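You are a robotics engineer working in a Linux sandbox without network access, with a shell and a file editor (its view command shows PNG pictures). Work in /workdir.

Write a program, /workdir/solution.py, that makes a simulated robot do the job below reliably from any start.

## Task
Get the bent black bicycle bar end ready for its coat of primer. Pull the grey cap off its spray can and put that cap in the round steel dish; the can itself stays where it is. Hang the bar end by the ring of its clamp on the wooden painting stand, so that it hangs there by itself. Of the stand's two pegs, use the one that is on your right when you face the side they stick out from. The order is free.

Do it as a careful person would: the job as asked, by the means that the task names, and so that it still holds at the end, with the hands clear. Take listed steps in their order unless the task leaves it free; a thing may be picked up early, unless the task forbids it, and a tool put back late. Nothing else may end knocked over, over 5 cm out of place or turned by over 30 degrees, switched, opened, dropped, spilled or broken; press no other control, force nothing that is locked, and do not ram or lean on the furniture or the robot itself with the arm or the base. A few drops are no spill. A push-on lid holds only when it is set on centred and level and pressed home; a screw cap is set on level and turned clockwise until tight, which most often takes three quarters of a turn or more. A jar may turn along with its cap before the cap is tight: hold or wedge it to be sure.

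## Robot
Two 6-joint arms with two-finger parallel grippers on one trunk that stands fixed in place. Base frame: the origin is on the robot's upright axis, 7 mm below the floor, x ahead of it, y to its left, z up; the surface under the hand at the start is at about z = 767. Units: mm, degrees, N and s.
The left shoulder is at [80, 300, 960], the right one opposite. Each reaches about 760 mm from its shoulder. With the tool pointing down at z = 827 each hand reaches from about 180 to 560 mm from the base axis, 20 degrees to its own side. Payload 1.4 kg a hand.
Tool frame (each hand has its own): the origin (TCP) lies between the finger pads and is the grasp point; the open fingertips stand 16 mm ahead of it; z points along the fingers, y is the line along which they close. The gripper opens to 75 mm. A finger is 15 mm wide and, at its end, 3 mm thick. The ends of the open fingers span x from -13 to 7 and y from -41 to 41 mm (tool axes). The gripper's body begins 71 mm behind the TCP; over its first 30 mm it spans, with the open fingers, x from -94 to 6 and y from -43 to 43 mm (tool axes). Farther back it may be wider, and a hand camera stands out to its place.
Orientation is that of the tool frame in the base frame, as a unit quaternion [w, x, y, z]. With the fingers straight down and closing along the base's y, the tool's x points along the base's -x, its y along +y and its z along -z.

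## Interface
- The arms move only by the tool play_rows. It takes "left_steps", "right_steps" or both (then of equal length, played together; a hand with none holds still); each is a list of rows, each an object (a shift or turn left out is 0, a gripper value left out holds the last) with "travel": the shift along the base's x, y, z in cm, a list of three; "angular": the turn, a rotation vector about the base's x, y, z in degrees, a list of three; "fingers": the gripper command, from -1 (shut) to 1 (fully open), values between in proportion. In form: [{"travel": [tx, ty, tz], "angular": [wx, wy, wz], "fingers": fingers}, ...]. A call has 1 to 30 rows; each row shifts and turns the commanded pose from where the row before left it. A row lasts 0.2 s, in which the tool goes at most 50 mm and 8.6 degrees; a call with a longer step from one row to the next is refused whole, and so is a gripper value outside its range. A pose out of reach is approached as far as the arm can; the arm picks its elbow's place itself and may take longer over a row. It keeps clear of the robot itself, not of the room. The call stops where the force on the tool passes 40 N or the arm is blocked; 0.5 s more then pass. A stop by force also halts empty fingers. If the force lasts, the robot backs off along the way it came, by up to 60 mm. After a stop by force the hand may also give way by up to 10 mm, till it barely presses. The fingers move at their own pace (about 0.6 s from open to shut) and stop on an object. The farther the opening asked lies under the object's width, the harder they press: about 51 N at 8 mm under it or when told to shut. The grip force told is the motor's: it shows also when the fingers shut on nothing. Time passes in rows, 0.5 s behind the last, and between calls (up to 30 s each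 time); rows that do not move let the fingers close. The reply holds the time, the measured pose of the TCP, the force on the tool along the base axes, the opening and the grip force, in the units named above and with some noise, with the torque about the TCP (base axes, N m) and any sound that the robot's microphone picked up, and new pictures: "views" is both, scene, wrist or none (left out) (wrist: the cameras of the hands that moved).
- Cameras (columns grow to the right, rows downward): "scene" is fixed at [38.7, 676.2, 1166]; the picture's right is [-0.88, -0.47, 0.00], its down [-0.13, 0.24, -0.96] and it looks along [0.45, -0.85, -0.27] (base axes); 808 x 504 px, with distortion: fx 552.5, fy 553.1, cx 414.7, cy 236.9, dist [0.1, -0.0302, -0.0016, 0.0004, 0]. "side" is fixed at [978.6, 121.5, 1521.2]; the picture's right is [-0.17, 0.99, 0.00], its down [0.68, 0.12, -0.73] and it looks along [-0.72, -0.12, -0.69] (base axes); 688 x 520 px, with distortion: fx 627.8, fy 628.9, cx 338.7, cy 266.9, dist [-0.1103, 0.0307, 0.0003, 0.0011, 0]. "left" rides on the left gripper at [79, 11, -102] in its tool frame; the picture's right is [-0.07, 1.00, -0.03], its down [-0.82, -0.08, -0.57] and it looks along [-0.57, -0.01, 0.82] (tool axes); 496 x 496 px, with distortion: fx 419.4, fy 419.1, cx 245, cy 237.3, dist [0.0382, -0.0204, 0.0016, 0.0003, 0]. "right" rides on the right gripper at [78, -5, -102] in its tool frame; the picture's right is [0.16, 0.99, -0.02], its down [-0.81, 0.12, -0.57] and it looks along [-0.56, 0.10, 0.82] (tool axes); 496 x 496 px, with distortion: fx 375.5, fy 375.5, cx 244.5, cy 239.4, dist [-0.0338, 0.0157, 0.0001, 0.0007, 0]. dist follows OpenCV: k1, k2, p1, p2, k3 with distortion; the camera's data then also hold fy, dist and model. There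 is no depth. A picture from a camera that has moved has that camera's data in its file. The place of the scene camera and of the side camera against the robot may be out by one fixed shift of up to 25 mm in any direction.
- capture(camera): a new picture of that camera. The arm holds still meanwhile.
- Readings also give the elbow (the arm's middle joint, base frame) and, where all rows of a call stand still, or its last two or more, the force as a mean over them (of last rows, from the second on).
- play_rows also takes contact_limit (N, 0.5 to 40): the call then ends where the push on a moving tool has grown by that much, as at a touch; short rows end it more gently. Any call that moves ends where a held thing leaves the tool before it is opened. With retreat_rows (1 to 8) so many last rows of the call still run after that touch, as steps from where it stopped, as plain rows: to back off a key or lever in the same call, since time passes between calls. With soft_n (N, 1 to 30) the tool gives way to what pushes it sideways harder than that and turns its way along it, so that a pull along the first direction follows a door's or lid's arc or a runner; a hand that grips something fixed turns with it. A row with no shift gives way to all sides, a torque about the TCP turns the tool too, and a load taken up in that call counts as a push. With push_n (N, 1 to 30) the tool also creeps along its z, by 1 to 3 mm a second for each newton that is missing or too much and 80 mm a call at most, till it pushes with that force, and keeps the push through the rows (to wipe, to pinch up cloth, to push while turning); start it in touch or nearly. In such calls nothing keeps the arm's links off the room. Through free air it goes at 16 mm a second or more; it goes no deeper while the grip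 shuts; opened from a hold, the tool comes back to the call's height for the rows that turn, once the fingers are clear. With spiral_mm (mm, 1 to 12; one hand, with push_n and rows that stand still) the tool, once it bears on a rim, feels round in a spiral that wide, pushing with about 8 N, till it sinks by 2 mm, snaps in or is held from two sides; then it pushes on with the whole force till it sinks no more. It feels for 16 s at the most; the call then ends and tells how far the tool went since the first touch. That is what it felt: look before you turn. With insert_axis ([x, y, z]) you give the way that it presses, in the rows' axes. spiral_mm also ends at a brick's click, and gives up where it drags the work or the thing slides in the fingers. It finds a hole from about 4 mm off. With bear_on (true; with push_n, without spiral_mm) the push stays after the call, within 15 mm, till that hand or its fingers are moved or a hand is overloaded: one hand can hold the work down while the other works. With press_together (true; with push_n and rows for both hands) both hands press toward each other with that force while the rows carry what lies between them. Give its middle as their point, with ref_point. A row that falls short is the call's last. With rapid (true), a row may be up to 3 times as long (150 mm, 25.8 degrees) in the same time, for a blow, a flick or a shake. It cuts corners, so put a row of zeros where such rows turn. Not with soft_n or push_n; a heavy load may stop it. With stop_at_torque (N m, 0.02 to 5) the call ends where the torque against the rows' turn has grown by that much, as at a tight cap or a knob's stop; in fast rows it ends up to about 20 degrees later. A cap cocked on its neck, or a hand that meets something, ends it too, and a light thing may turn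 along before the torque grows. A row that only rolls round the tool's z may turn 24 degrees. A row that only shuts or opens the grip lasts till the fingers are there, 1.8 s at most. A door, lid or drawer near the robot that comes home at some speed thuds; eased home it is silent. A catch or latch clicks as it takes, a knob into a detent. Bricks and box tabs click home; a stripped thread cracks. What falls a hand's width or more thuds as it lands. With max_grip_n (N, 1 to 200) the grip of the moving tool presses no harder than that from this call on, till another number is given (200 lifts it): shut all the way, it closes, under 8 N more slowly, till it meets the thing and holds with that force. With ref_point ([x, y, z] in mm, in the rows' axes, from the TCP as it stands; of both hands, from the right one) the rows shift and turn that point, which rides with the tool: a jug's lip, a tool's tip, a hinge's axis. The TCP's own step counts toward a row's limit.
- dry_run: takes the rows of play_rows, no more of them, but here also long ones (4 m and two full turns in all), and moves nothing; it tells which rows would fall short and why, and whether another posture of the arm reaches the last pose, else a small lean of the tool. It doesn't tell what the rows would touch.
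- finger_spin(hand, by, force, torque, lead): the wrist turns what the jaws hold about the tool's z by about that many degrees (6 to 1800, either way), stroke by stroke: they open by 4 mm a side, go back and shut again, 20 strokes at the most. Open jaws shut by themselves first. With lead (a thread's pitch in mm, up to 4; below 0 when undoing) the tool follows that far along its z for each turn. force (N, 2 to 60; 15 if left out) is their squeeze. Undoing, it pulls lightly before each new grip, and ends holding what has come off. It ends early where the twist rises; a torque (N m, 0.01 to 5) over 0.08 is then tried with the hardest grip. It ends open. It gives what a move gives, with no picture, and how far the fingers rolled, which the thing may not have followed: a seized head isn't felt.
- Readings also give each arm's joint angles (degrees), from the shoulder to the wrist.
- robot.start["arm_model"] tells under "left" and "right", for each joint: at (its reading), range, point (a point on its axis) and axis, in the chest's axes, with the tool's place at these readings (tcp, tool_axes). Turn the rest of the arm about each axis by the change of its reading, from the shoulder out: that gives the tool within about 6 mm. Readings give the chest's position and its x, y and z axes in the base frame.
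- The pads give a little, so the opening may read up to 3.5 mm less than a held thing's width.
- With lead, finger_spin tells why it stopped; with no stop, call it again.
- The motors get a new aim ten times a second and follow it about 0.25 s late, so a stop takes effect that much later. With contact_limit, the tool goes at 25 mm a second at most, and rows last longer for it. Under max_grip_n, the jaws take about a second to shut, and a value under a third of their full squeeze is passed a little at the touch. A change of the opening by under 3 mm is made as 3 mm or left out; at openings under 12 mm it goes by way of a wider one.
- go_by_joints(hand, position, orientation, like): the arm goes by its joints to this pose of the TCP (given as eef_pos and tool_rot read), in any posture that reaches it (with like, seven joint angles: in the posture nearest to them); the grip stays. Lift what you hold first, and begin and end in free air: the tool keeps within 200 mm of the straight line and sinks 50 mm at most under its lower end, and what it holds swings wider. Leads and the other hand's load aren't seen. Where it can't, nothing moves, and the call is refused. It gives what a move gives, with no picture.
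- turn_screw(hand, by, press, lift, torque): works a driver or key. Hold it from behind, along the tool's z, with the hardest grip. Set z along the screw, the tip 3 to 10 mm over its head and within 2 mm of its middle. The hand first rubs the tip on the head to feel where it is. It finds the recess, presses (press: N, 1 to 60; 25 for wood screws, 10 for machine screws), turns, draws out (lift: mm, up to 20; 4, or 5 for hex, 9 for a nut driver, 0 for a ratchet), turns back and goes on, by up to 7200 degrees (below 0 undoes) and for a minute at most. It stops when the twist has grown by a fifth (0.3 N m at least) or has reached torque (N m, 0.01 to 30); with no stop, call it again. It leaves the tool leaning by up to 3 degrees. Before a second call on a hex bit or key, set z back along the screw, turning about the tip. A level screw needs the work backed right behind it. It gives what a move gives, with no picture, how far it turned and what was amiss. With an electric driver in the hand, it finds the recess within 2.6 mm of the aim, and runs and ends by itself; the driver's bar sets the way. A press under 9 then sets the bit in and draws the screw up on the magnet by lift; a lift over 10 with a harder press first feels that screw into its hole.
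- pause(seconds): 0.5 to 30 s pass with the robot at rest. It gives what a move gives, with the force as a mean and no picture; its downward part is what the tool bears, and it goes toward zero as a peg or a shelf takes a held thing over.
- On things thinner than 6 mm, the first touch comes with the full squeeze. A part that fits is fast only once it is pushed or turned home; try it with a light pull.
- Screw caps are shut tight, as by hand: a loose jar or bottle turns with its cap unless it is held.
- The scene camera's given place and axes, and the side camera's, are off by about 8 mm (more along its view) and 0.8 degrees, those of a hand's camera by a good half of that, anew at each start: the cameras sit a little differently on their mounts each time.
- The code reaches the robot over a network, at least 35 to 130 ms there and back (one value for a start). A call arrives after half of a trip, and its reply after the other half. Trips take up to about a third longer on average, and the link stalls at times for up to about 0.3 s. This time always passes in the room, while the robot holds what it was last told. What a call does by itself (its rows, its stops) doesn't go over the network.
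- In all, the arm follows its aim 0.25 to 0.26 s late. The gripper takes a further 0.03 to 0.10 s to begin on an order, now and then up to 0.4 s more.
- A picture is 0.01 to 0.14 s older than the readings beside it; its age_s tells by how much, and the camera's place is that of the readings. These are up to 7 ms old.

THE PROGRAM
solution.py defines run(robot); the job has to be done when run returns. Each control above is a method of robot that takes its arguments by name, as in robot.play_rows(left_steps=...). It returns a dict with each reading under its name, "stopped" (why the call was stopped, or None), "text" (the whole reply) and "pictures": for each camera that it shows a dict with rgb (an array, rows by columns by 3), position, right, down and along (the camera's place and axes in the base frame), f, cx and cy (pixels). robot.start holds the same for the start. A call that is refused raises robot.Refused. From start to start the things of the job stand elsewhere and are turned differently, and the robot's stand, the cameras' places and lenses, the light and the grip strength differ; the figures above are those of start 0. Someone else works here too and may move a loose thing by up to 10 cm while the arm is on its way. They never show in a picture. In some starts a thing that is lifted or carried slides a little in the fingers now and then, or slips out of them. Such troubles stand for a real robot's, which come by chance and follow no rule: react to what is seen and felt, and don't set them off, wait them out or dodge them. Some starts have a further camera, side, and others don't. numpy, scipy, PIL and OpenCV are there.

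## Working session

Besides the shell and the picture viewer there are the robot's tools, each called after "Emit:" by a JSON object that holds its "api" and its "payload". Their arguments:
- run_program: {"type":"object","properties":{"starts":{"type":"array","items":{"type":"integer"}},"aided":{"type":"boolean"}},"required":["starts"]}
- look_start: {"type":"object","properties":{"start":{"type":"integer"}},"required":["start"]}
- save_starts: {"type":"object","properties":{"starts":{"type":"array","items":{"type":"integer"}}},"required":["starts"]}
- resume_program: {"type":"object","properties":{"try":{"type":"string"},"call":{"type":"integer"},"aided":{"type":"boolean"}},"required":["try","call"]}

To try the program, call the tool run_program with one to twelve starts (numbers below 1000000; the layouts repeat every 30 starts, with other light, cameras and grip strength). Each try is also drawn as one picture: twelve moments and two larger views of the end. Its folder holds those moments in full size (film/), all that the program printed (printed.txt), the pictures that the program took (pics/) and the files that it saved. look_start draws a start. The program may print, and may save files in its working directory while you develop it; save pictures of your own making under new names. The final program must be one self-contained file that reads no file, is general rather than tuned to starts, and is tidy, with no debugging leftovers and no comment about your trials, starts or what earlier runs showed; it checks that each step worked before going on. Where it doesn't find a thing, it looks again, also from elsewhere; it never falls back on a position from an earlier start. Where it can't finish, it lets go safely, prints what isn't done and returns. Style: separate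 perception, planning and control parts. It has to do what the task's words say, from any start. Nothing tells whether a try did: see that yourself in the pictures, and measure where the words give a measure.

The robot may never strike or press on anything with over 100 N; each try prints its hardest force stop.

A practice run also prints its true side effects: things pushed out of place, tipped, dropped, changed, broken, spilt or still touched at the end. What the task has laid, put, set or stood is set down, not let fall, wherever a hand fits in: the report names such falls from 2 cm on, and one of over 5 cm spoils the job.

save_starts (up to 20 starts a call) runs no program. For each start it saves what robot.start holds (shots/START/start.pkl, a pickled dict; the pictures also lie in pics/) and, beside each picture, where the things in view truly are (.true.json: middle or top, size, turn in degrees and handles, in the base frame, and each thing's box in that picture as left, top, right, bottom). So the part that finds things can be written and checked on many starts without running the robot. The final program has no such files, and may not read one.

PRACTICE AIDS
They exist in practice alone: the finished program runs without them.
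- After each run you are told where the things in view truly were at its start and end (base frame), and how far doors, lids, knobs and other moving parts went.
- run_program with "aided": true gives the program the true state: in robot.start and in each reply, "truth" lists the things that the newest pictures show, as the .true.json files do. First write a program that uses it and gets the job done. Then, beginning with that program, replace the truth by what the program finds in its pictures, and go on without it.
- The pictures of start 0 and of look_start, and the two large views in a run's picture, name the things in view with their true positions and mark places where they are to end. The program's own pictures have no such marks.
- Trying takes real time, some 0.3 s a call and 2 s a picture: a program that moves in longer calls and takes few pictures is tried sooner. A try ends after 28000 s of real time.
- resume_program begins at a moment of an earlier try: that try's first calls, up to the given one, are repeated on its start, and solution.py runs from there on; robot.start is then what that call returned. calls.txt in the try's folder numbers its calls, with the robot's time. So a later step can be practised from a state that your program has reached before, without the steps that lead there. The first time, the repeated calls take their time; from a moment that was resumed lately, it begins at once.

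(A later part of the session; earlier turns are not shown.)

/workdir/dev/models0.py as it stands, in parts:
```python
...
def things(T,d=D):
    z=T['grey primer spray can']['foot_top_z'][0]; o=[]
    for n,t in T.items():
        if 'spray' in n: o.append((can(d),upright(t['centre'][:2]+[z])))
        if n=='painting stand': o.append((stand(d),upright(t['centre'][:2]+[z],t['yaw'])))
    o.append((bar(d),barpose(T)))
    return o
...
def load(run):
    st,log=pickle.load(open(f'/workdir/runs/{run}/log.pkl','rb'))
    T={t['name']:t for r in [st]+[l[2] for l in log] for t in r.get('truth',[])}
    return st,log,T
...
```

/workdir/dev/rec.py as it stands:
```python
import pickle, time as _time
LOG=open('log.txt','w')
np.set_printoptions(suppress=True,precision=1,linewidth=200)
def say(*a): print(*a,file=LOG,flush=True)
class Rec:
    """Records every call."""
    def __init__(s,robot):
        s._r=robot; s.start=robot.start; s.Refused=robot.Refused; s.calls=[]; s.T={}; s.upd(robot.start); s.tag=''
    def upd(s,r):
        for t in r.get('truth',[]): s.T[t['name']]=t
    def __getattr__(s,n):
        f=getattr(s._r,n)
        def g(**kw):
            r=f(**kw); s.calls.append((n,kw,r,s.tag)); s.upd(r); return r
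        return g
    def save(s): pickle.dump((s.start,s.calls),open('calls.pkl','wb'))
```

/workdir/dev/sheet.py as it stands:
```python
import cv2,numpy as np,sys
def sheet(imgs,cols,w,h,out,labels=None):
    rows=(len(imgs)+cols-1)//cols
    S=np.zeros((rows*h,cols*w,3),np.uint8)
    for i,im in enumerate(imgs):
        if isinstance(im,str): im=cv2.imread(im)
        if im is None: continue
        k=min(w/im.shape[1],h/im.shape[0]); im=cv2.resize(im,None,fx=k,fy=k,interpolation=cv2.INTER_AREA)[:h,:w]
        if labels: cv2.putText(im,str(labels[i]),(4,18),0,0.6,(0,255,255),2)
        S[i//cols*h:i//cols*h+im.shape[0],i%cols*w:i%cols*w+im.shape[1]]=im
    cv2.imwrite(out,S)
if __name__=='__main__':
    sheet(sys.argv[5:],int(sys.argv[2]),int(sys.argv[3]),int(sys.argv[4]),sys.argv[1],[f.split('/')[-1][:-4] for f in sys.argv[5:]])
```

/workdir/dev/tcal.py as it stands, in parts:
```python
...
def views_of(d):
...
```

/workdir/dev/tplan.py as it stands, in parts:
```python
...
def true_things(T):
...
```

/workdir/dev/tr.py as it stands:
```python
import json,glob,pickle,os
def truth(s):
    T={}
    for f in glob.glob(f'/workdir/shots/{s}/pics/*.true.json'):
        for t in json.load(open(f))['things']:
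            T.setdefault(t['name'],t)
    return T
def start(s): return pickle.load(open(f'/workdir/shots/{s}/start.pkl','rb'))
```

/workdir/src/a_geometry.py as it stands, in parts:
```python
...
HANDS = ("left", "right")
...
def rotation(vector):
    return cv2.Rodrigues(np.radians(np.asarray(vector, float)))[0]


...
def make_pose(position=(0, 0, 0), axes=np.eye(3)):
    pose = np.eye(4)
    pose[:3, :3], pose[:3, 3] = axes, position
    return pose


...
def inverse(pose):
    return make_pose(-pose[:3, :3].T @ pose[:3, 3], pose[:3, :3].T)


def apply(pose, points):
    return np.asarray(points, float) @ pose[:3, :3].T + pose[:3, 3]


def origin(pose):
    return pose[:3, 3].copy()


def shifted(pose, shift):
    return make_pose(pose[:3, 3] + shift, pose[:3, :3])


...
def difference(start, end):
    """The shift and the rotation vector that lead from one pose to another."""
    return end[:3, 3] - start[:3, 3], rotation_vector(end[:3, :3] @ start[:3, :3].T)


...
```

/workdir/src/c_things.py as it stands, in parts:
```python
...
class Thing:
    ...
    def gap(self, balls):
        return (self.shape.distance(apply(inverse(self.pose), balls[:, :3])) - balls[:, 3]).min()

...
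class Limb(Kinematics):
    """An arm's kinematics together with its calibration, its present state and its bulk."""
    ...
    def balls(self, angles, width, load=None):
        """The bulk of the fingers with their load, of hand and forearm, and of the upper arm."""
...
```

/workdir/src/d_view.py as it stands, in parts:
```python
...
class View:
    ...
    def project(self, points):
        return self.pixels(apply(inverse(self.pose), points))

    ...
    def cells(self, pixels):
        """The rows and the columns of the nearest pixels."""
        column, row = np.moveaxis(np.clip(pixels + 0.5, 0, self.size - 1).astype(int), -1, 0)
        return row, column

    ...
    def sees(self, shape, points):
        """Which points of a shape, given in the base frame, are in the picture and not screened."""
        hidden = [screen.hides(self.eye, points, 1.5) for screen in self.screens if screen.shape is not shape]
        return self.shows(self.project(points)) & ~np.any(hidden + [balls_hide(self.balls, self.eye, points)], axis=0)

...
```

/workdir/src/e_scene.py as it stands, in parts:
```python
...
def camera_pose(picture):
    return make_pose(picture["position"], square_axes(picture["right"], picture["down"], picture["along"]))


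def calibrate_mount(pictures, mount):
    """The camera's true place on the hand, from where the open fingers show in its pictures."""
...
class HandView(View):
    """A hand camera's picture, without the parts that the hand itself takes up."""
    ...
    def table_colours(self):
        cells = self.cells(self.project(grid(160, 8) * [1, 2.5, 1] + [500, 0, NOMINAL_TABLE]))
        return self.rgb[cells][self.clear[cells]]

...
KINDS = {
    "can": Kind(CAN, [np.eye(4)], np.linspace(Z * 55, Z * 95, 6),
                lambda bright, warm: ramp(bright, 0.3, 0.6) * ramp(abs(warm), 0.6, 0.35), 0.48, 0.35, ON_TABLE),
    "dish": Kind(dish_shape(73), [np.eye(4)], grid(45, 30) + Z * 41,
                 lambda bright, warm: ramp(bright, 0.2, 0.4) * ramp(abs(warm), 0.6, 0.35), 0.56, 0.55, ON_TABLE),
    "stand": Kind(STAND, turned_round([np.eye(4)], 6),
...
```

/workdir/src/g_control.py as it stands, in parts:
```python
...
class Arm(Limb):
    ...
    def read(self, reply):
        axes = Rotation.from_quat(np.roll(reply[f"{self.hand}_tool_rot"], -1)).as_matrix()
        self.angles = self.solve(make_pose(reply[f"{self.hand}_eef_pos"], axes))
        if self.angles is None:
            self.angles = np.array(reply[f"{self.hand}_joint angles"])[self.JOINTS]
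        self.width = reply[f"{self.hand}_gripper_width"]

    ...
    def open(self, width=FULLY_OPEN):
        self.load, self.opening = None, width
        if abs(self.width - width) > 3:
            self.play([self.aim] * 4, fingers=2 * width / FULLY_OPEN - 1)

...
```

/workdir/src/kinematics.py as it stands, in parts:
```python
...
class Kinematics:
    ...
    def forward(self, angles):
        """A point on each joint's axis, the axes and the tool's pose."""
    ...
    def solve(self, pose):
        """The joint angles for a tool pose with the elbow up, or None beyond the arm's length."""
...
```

View /workdir/dev/s1.jpg

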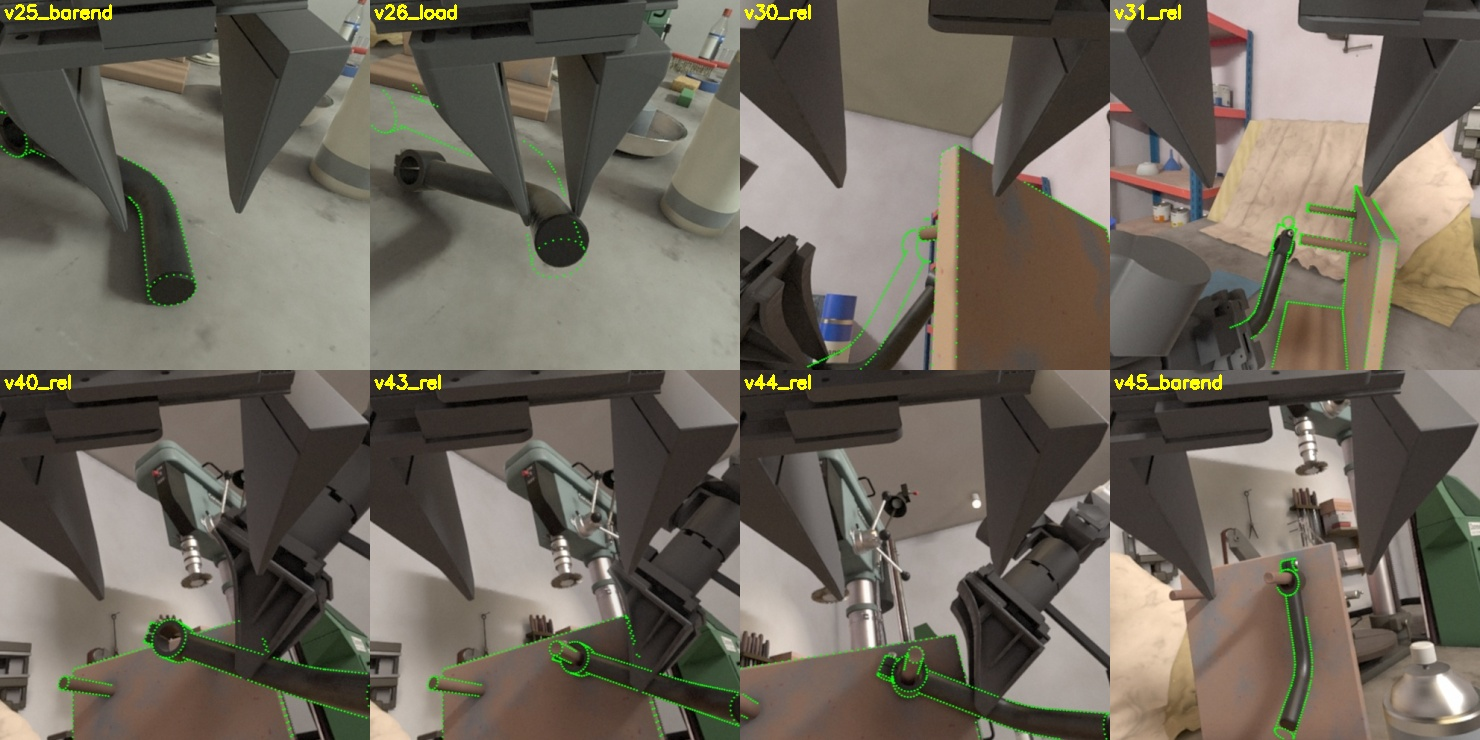

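```bash
cd /workdir/dev; cat > lag.py <<'EOF'
"""lag.py RUN a b : per call, the tracking miss and the least true gaps along the commanded rows"""
from tplan import *
import pickle,re
np.set_printoptions(suppress=True,precision=0,linewidth=190)
d=sys.argv[1]; a,b=map(int,sys.argv[2:4]); st,calls=pickle.load(open(d+'/calls.pkl','rb')); s=int(d.split('start')[-1].strip('/'))
sc=true_things(truth(s%30)); cal=[l for l in open(d+'/log.txt') if l.startswith('CAL')][0]; n=np.array(re.findall(r'-?\d+\.?\d*',cal),float)
for t in sc.things.values(): t.pose=shifted(t.pose,Z*(n[0]-sc.table))
del sc.things['bar']
def rd(r,h): return make_pose(r[h+'_eef_pos'],Rotation.from_quat(np.roll(r[h+'_tool_rot'],-1)).as_matrix())
L={h:Limb(st['arm_model'][h],np.array(st['chest position'])) for h in HANDS}; cmd={h:rd(st,h) for h in HANDS}
L['left'].errors=n[1:7],n[7:10]; L['right'].errors=n[10:16],n[16:19]
for i,(nm,kw,r,_) in enumerate(calls,1):
    for h in HANDS:
        rows=kw.get(h+'_steps'); g=[]
        if not rows: continue
        for j,row in enumerate(rows):
            cmd[h]=make_pose(origin(cmd[h])+10*np.array(row['travel']),rotation(row['angular'])@cmd[h][:3,:3])
            if a<=i<=b:
                parts=L[h].balls(L[h].solve(cmd[h]),r[h+'_gripper_width'])
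                g+=[(round(t.gap(p)),k,'THU'[pi],j) for k,t in sc.things.items() for pi,p in enumerate(parts)]
        if a<=i<=b: print(i,h[0],len(rows),'t%d'%r['time_s'],origin(rd(r,h)),'lag',*difference(cmd[h],rd(r,h)),'w',r[h+'_gripper_width'],min(g),r['stopped'] or '',r.get('heard',''))
EOF
python3 lag.py ../runs/016_start126 150 168; ls ../runs/016_start126/film | tail -3; python3 lag.py ../runs/016_start121 52 60; sed -n '/PLAN cap/,/SETBACK/p' ../runs/016_start121/log.txt | head -12 | cut -c1-120
```

```text
150 r 4 t274 [569. -75. 970.] lag [-3.  1. -1.] [0. 1. 0.] w 21.1 (-5, 'can', 'H', 0)  
151 r 9 t277 [572. -88. 966.] lag [-3.  3. -6.] [-0.  1. -0.] w 21.1 (-3, 'can', 'H', 0)  
152 r 9 t279 [ 581. -107.  972.] lag [ -4.  -0. -10.] [-1.  2. -0.] w 21.1 (8, 'can', 'H', 0)  
153 r 15 t283 [ 594. -147.  965.] lag [-4.  1.  0.] [-0.  1. -1.] w 21.1 (4, 'stand', 'T', 13)  
155 l 14 t286 [ 604.   52. 1012.] lag [-2. -2.  4.] [-0. -0.  0.] w 75.0 (86, 'blue', 'H', 12)  
158 r 9 t289 [ 600. -144.  953.] lag [-2. -0. -5.] [-1.  2. -0.] w 21.1 (5, 'stand', 'T', 0)  
159 r 10 t292 [ 606. -140.  942.] lag [-1. -2. -2.] [-0.  1.  0.] w 21.1 (6, 'stand', 'T', 0)  
160 r 10 t294 [ 617. -135.  934.] lag [ 0. -2. -2.] [-1.  1. -0.] w 21.1 (8, 'stand', 'T', 6)  
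161 r 10 t297 [ 630. -130.  930.] lag [-1. -2. -8.] [-1.  2. -0.] w 21.1 (7, 'stand', 'T', 3)  
162 r 6 t299 [ 629. -129.  925.] lag [ 2. -0. -2.] [-0.  1. -0.] w 21.1 (7, 'stand', 'T', 0)  
163 r 4 t300 [ 628. -125.  927.] lag [ 0.  4. -0.] [-0.  1.  1.] w 52.1 (-7, 'stand', 'T', 0)  
164 r 11 t303 [ 587. -147.  948.] lag [ 3.  1. -7.] [-0.  1. -0.] w 52.2 (-4, 'stand', 'T', 0)  
165 l 25 t309 [ 280.  366. 1059.] lag [ 4. -1.  1.] [-0. -0. -0.] w 75.0 (40, 'blue', 'H', 5)  
166 r 28 t317 [ 447. -363. 1048.] lag [ 3.  0. -6.] [ 0.  1. -0.] w 52.2 (-2, 'stand', 'T', 0)  
167 r 9 t319 [ 284. -371. 1060.] lag [ 3.  0. -4.] [ 0.  1. -0.] w 52.2 (236, 'stand', 'T', 0)  
09_238s.png
10_299s.png
11_334s.png
52 l 4 t135 [468.  -0. 860.] lag [ -5.   2. -11.] [ 0.  2. -0.] w 75.1 (5, 'can', 'T', 1)  
54 l 3 t136 [467.  -1. 860.] lag [-1.  2. -9.] [0. 1. 0.] w 75.1 (8, 'can', 'T', 0)  
55 l 3 t137 [468.  -1. 862.] lag [ -2.   2. -11.] [0. 1. 0.] w 75.1 (6, 'can', 'T', 1)  
56 l 3 t139 [466.  -0. 861.] lag [-3.  2. -9.] [0. 1. 0.] w 75.1 (7, 'can', 'T', 0)  
57 l 3 t140 [469.  -2. 863.] lag [-2.  1. -6.] [0. 1. 0.] w 75.1 (5, 'can', 'T', 0)  
58 l 3 t141 [463.   1. 857.] lag [-2.  3. -6.] [1. 1. 0.] w 75.1 (8, 'can', 'T', 0)  
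59 l 4 t142 [472.  -3. 866.] lag [-1.  2. -2.] [ 0. -0.  1.] w 75.1 (3, 'can', 'T', 2)  
60 l 7 t144 [472.  22. 864.] lag [-2.  0.  2.] [ 0. -1.  0.] w 75.1 (5, 'can', 'T', 0)  
PLAN cap holder left [(-100, 78.0), (78, 35.3)]
   settle l 1 [-0.5  0.4 -0.3]
#49 see l grey can True 0.75/0.77 [463.3 -41.1 752.7] d [0.7 0.6 0.7] tilt 0.8 v20
   settle l 3 [ 0.2 -0.2 -0.7]
#53 see l grey can True 0.75/0.77 [463.  -42.8 753.3] d [-0.1 -1.2  0.7] tilt 1.0 v21
   move l [-4.1  2.2 -3.8]
   move l [ 4.6 -1.8  4.4]
#59 SETBACK something holds the left hand back
PLAN cap holder left [(-100, 78.0), (78, 35.3)]
   settle l 2 [-0.5  0.3 -2. ]
#66 see l grey can True 0.77/0.78 [463.4 -42.4 753.9] d [1.1 0.2 1.8] tilt 1.2 v23
   settle l 2 [-0.1 -0.5 -0.8]
```

```bash
cd /workdir/dev; cat > fric.py <<'EOF'
from tplan import *
import pickle,glob
np.set_printoptions(suppress=True,precision=2,linewidth=190)
def rd(r,h): return make_pose(r[h+'_eef_pos'],Rotation.from_quat(np.roll(r[h+'_tool_rot'],-1)).as_matrix())
def series(d):
    st,calls=pickle.load(open(d+'/calls.pkl','rb')); out={}
    for h in HANDS:
        L=Limb(st['arm_model'][h],np.array(st['chest position'])); cmd=rd(st,h); q=L.solve(cmd); aim=q; S=[]
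        for nm,kw,r,_ in calls:
            rows=kw.get(h+'_steps')
            if not rows: continue
            aims=[aim]
            for row in rows:
                cmd=make_pose(origin(cmd)+10*np.array(row['travel']),rotation(row['angular'])@cmd[:3,:3]); aims.append(L.solve(cmd))
            aim=aims[-1]; q2=L.solve(rd(r,h)); S.append((np.array(aims),q,q2,r[h+'_gripper_width'],len(kw)>1 or 'fingers' in rows[0])); q=q2
        out[h]=(L,S)
    return out
if __name__=='__main__':
  D={d:series(d) for d in sorted(glob.glob('../runs/016_*'))}; pickle.dump(D,open('fric.pkl','wb'))
  for d in list(D)[:5]:
    for h,(L,S) in D[d].items():
        o=[]
        for j in range(6):
            A=[];y=[]
            for aims,q,q2,w,odd in S:
                if odd or w<30 or abs(q2[j]-q[j])<.1: continue
                p,ax,T=L.forward(q2); cm=[(p[1]+p[2])/2,(p[2]+p[3])/2,apply(T,[-44,0,-140])]; ms=[1.3*(j<2),1.2*(j<3),1.2]
                tq=sum(m*np.cross(ax[j],c-p[j])[2] for m,c in zip(ms,cm))/100
                dd=aims[-1,j]-aims[:,j]; k=np.nonzero(abs(dd)>.5)[0]; s=np.sign(dd[k[-1]]) if len(k) else np.sign(q2[j]-q[j]); big=abs(q2[j]-q[j])>3
                A.append([1,tq,s*big,s*(not big)]); y.append(aims[-1,j]-q2[j])
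            A=np.array(A); x=np.linalg.solve(A.T@A+np.eye(4)*.05,A.T@y); o.append(np.r_[x,np.std(y-A@x)])
        o=np.array(o); print(d[-3:],h[0],'big',o[:,2],'small',o[:,3],'res',o[:,4],'g',o[1:4,1])
  L,S=D['../runs/016_start121']['left']
  for aims,q,q2,w,odd in S[21:31]: print(len(aims),'daim',aims[-1]-aims[0],'dq',q2-q,'lag',aims[-1]-q2)
EOF
python3 fric.py
```

```text
Traceback (most recent call last):
  File "/workdir/dev/fric.py", line 19, in <module>
    D={d:series(d) for d in sorted(glob.glob('../runs/016_*'))}; pickle.dump(D,open('fric.pkl','wb'))
         ~~~~~~^^^
  File "/workdir/dev/fric.py", line 15, in series
    aim=aims[-1]; q2=L.solve(rd(r,h)); S.append((np.array(aims),q,q2,r[h+'_gripper_width'],len(kw)>1 or 'fingers' in rows[0])); q=q2
                                                 ~~~~~~~~^^^^^^
ValueError: setting an array element with a sequence. The requested array has an inhomogeneous shape after 1 dimensions. The detected shape was (29,) + inhomogeneous part.
```

```bash
cd /workdir/dev; sed -i 's/aims.append(L.solve(cmd))/x=L.solve(cmd); aims.append(aims[-1] if x is None else x)/; s/q2=L.solve(rd(r,h)); S/q2=L.solve(rd(r,h)); q2=q if q2 is None else q2; S/' fric.py; python3 fric.py
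```

```text
121 l big [0.14 0.5  0.39 0.21 0.44 0.42] small [ 0.1   0.57  0.37 -0.15  0.27  0.14] res [0.15 0.4  0.4  0.86 0.31 0.45] g [-0.02 -0.5  -0.34]
121 r big [0.22 0.52 0.42 0.32 0.27 0.3 ] small [0.1  0.55 0.27 0.18 0.19 0.2 ] res [0.14 0.32 0.33 0.37 0.18 0.21] g [-0.   -0.03  0.09]
122 l big [0.24 0.51 0.37 0.27 0.18 0.18] small [0.11 0.38 0.31 0.04 0.12 0.16] res [0.14 0.26 0.26 0.34 0.18 0.21] g [ 0.03 -0.05 -0.01]
122 r big [0.33 0.49 0.45 0.32 0.42 0.27] small [0.1  0.47 0.41 0.27 0.19 0.22] res [0.18 0.3  0.29 0.25 0.22 0.19] g [0.01 0.02 0.28]
123 l big [0.17 0.55 0.55 0.51 0.42 0.43] small [0.11 0.58 0.3  0.25 0.22 0.16] res [0.19 0.37 0.35 0.41 0.28 0.25] g [ 0.01 -0.03 -0.18]
123 r big [0.23 0.49 0.43 0.38 0.23 0.22] small [0.03 0.51 0.23 0.28 0.19 0.16] res [0.18 0.29 0.33 0.26 0.15 0.18] g [ 0.05 -0.01 -0.27]
125 l big [0.2  0.44 0.34 0.21 0.38 0.19] small [0.11 0.32 0.31 0.31 0.3  0.19] res [0.14 0.28 0.19 0.25 0.17 0.18] g [ 0.   -0.07 -0.13]
125 r big [0.2  0.49 0.42 0.47 0.34 0.36] small [0.07 0.2  0.37 0.17 0.25 0.26] res [0.1  0.16 0.17 0.27 0.19 0.23] g [-0.02 -0.04  0.08]
126 l big [0.23 0.4  0.38 0.42 0.45 0.28] small [0.06 0.27 0.29 0.09 0.16 0.17] res [0.21 0.29 0.38 0.37 0.23 0.24] g [-0.05  0.03 -0.09]
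126 r big [0.33 0.62 0.42 0.32 0.18 0.46] small [0.13 0.69 0.35 0.24 0.2  0.23] res [0.16 0.36 0.28 0.31 0.21 0.18] g [ 0.02 -0.04 -0.01]
4 daim [ 0.01 -0.02 -0.08  1.32  0.55 -0.57] dq [-0.   -0.07 -0.06  1.5   0.07 -0.4 ] lag [ 0.17 -0.93 -0.63  0.43  0.29 -0.06]
4 daim [ 0.01  0.19  0.2  -1.42  0.33  0.59] dq [ 0.05 -0.08 -0.02 -1.62  0.35  0.85] lag [ 0.13 -0.67 -0.41  0.63  0.27 -0.32]
4 daim [-0.07  0.54  0.27  1.4  -0.73 -1.14] dq [-0.06  0.    0.55  2.36  0.06 -1.8 ] lag [ 0.12 -0.13 -0.69 -0.33 -0.52  0.34]
5 daim [ 0.06  0.53 -1.25 -1.94 -0.32  1.52] dq [ 0.06 -0.04 -0.72 -3.49 -0.16  2.39] lag [ 0.12  0.44 -1.23  1.21 -0.69 -0.53]
8 daim [ -3.16   0.85  -2.81  14.31  -1.56 -11.59] dq [ -2.94   0.32  -2.77  14.55  -1.74 -11.95] lag [-0.09  0.98 -1.27  0.97 -0.5  -0.17]
21 daim [ 26.18 -55.41   6.93  42.99  79.18  64.14] dq [ 26.   -54.54   5.89  43.46  78.44  63.63] lag [ 0.09  0.11 -0.24  0.49  0.24  0.34]
21 daim [-25.69  55.82  -7.09 -43.18 -78.32 -65.09] dq [-25.59  54.71  -6.09 -44.25 -77.07 -63.43] lag [-0.02  1.22 -1.23  1.56 -1.   -1.33]
5 daim [-0.35  0.04  0.39  2.04 -0.36 -0.68] dq [-0.24  0.36 -0.08  3.06 -0.52 -1.59] lag [-0.13  0.89 -0.76  0.54 -0.83 -0.41]
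4 daim [ 0.17 -1.42  0.74 -1.78  0.05  1.14] dq [ 0.07 -0.1   0.29 -1.61  0.02  0.89] lag [-0.03 -0.43 -0.31  0.37 -0.8  -0.17]
8 daim [  2.67  -0.5    3.11 -13.32   1.2   11.25] dq [  2.47  -0.21   2.83 -12.76   0.11  10.95] lag [ 0.16 -0.72 -0.04 -0.19  0.29  0.14]
```

```bash
cd /workdir/dev; sed -n '1,/CAL/p' ../runs/016_start122/log.txt | grep -v slow | cut -c1-110; grep -A1 CAL ../runs/016_start125/log.txt | tail -1; python3 sheet.py s1.jpg 4 350 350 ../runs/016_start122/v{02,03,06,07,08,15,16,18}*.jpg
```

```text
 find l v01 red  0.83/1.00 blue 0.86/0.77 grey 0.48/1.00 bar  0.75/1.00
 find l v02 grey 0.80/0.94 bar  0.71/0.63
 find l v03 grey 0.78/1.00 stan 0.63/0.37 dish 0.83/0.74 bar  0.79/0.90
 find l v04 grey 0.80/0.82 bar  0.74/1.00
 find r v05 dish 0.62/0.63
 find r v06 grey 0.78/0.99 bar  0.66/0.75
 find r v07 grey 0.77/1.00 stan 0.60/0.44 bar  0.68/0.83
 find r v08 dish 0.72/0.83
 find l v09 blue 0.85/0.92 red  0.62/0.65
 find l v10 
 find l v11 blue 0.84/1.00 red  0.85/0.87 bar  0.73/0.65
 find l v12 blue 0.85/0.69 red  0.59/0.71 bar  0.82/1.00
 find l v13 grey 0.80/0.74 bar  0.80/0.77
 find r v14 dish 0.61/0.72
 find r v15 
 find r v16 
 find r v17 dish 0.75/1.00
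 find r v18 grey 0.76/0.49 bar  0.73/1.00
CAL table 750.8 [-0.  -0.1 -0.1 -0.5  1.   2.5 -2.9 -2.   0.6] [-0.1 -0.2 -0.   0.5 -1.9  6.3  1.6 -8.8 -2.4] 
   blue 522,414 bar  522,250 grey 445,136 stan 675,27 dish 806,-402 red  528,542
```

View /workdir/dev/s1.jpg

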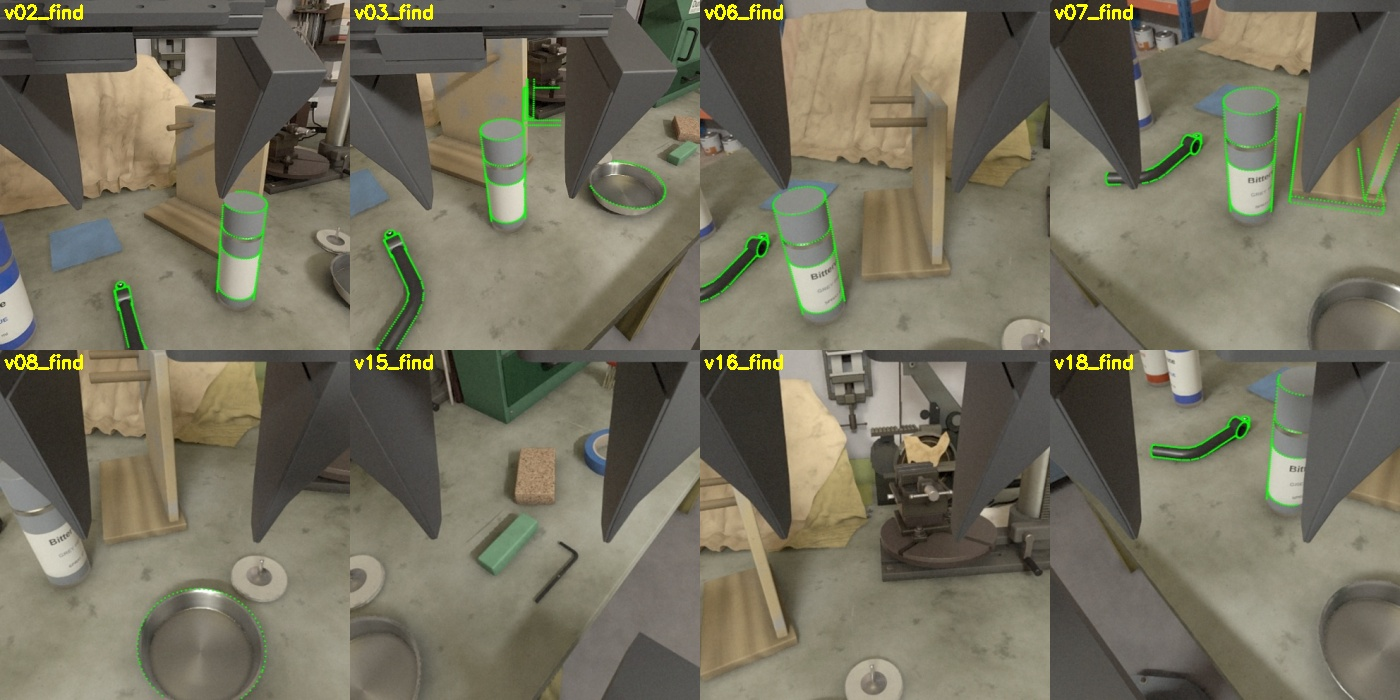

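```bash
cd /workdir/dev
cat > tpaint.py <<'EOF'
from tcal import *
import glob,re
np.set_printoptions(precision=2)
def load(d,cal=True):
    st,_,V=views_of(d); s=int(d.split('start')[-1].strip('/')); sc=true_things(truth(s%30))
    c=[l for l in open(d+'/log.txt') if l.startswith('CAL')][0]; n=np.array(re.findall(r'-?\d+\.?\d*',c),float)
    for t in sc.things.values(): t.pose=shifted(t.pose,Z*(n[0]-sc.table))
    sc.table=n[0]; views=[]; log=open(d+'/log.txt').read()
    for k,h in enumerate(HANDS):
        L=Limb(st['arm_model'][h],np.array(st['chest position'])); L.hand=h; P0=make_pose(st[h+'_eef_pos'],Rotation.from_quat(np.roll(st[h+'_tool_rot'],-1)).as_matrix())
        L.mount=calibrate_mount([v[0] for v in V[h][:4]],inverse(P0)@camera_pose(st['pictures'][h]))
        if cal: L.errors=n[1+9*k:7+9*k],n[7+9*k:10+9*k]
        vs=[HandView(p,L,L.solve(P),w) for p,P,w in V[h][:log.count(' find '+h[0])]]
        for v,(p,_,_) in zip(vs,V[h]): v.picture=p
        L.table_colour=np.median(np.vstack([v.table_colours() for v in vs[:4]]),axis=0); views+=vs
    return sc,views
if __name__=='__main__':
  for d in sorted(glob.glob('../runs/01[356]_*')):
    sc,views=load(d); out=[]
    for n in('stand','dish'):
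        vals=[]
        for v in views:
            v.screens=list(sc.things.values()); t=sc.things[n]; p=apply(t.pose,KINDS[n].patches); ok=v.sees(t.shape,p); c=v.cells(v.project(p))
            rel=np.log((v.rgb[c]+3)/(v.limb.table_colour+3))[ok]; vals.append(np.c_[np.exp(rel).mean(1),rel[:,0]-rel[:,2],rel[:,0]-rel[:,1]])
        vals=np.vstack(vals); out+=[n,*(np.percentile(vals[:,k],[20,50]) for k in((0,1,2) if n=='stand' else (0,1)))]
    print(d[-3:],*out)
EOF
python3 tpaint.py
```

```text
rt0 stand [0.69 0.84] [0.36 0.43] [0.11 0.16] dish [0.77 0.86] [0.05 0.07]
t19 stand [0.66 0.96] [0.38 0.44] [0.15 0.17] dish [0.69 0.87] [-0.09 -0.  ]
rt4 stand [0.49 0.65] [0.33 0.4 ] [0.12 0.17] dish [0.5  0.57] [0.   0.05]
121 stand [0.68 0.86] [0.37 0.44] [0.09 0.12] dish [0.65 0.87] [-0.16 -0.13]
122 stand [0.73 0.82] [0.26 0.33] [0.1  0.14] dish [0.61 0.73] [-0.06 -0.01]
123 stand [0.8  0.89] [0.33 0.39] [0.15 0.21] dish [0.74 0.85] [-0.    0.02]
125 stand [0.64 0.74] [0.3  0.36] [0.04 0.09] dish [0.56 0.62] [-0.01  0.04]
126 stand [0.64 0.75] [0.19 0.27] [0.15 0.19] dish [0.58 0.64] [-0.15 -0.12]
127 stand [0.54 0.67] [0.28 0.33] [0.16 0.21] dish [0.46 0.6 ] [-0.05 -0.01]
128 stand [0.74 0.89] [0.42 0.57] [0.03 0.12] dish [0.54 0.69] [-0.1  -0.03]
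129 stand [0.65 0.77] [0.32 0.38] [0.1  0.13] dish [0.56 0.63] [-0.06 -0.04]
```

```bash
cd /workdir && wc -l src/*.py && cat dev/build.sh dev/ed.py
```

```text
  105 src/a_geometry.py
  131 src/b_solids.py
  141 src/c_things.py
  209 src/d_view.py
  284 src/e_scene.py
  356 src/f_planning.py
  144 src/g_control.py
  425 src/h_job.py
   65 src/kinematics.py
 1860 total
cd /workdir
F="src/a_geometry.py src/kinematics.py src/b_solids.py src/c_things.py src/d_view.py src/e_scene.py src/f_planning.py src/g_control.py src/h_job.py"
if [ "$1" = dev ]; then python3 dev/mk.py $F dev/rec.py dev/hooks.py; else python3 dev/mk.py $F; fi
python3 dev/lint.py; wc -l solution.py
def sub(p,*pairs):
    p='/workdir/'+p; s=open(p).read()
    for a,b in pairs:
        assert a in s,(p,a); s=s.replace(a,b)
    open(p,'w').write(s)
def between(p,a,b,new):
    p='/workdir/'+p; s=open(p).read(); i=s.index(a); j=s.index(b,i) if b else len(s); open(p,'w').write(s[:i]+new+s[j:])
```

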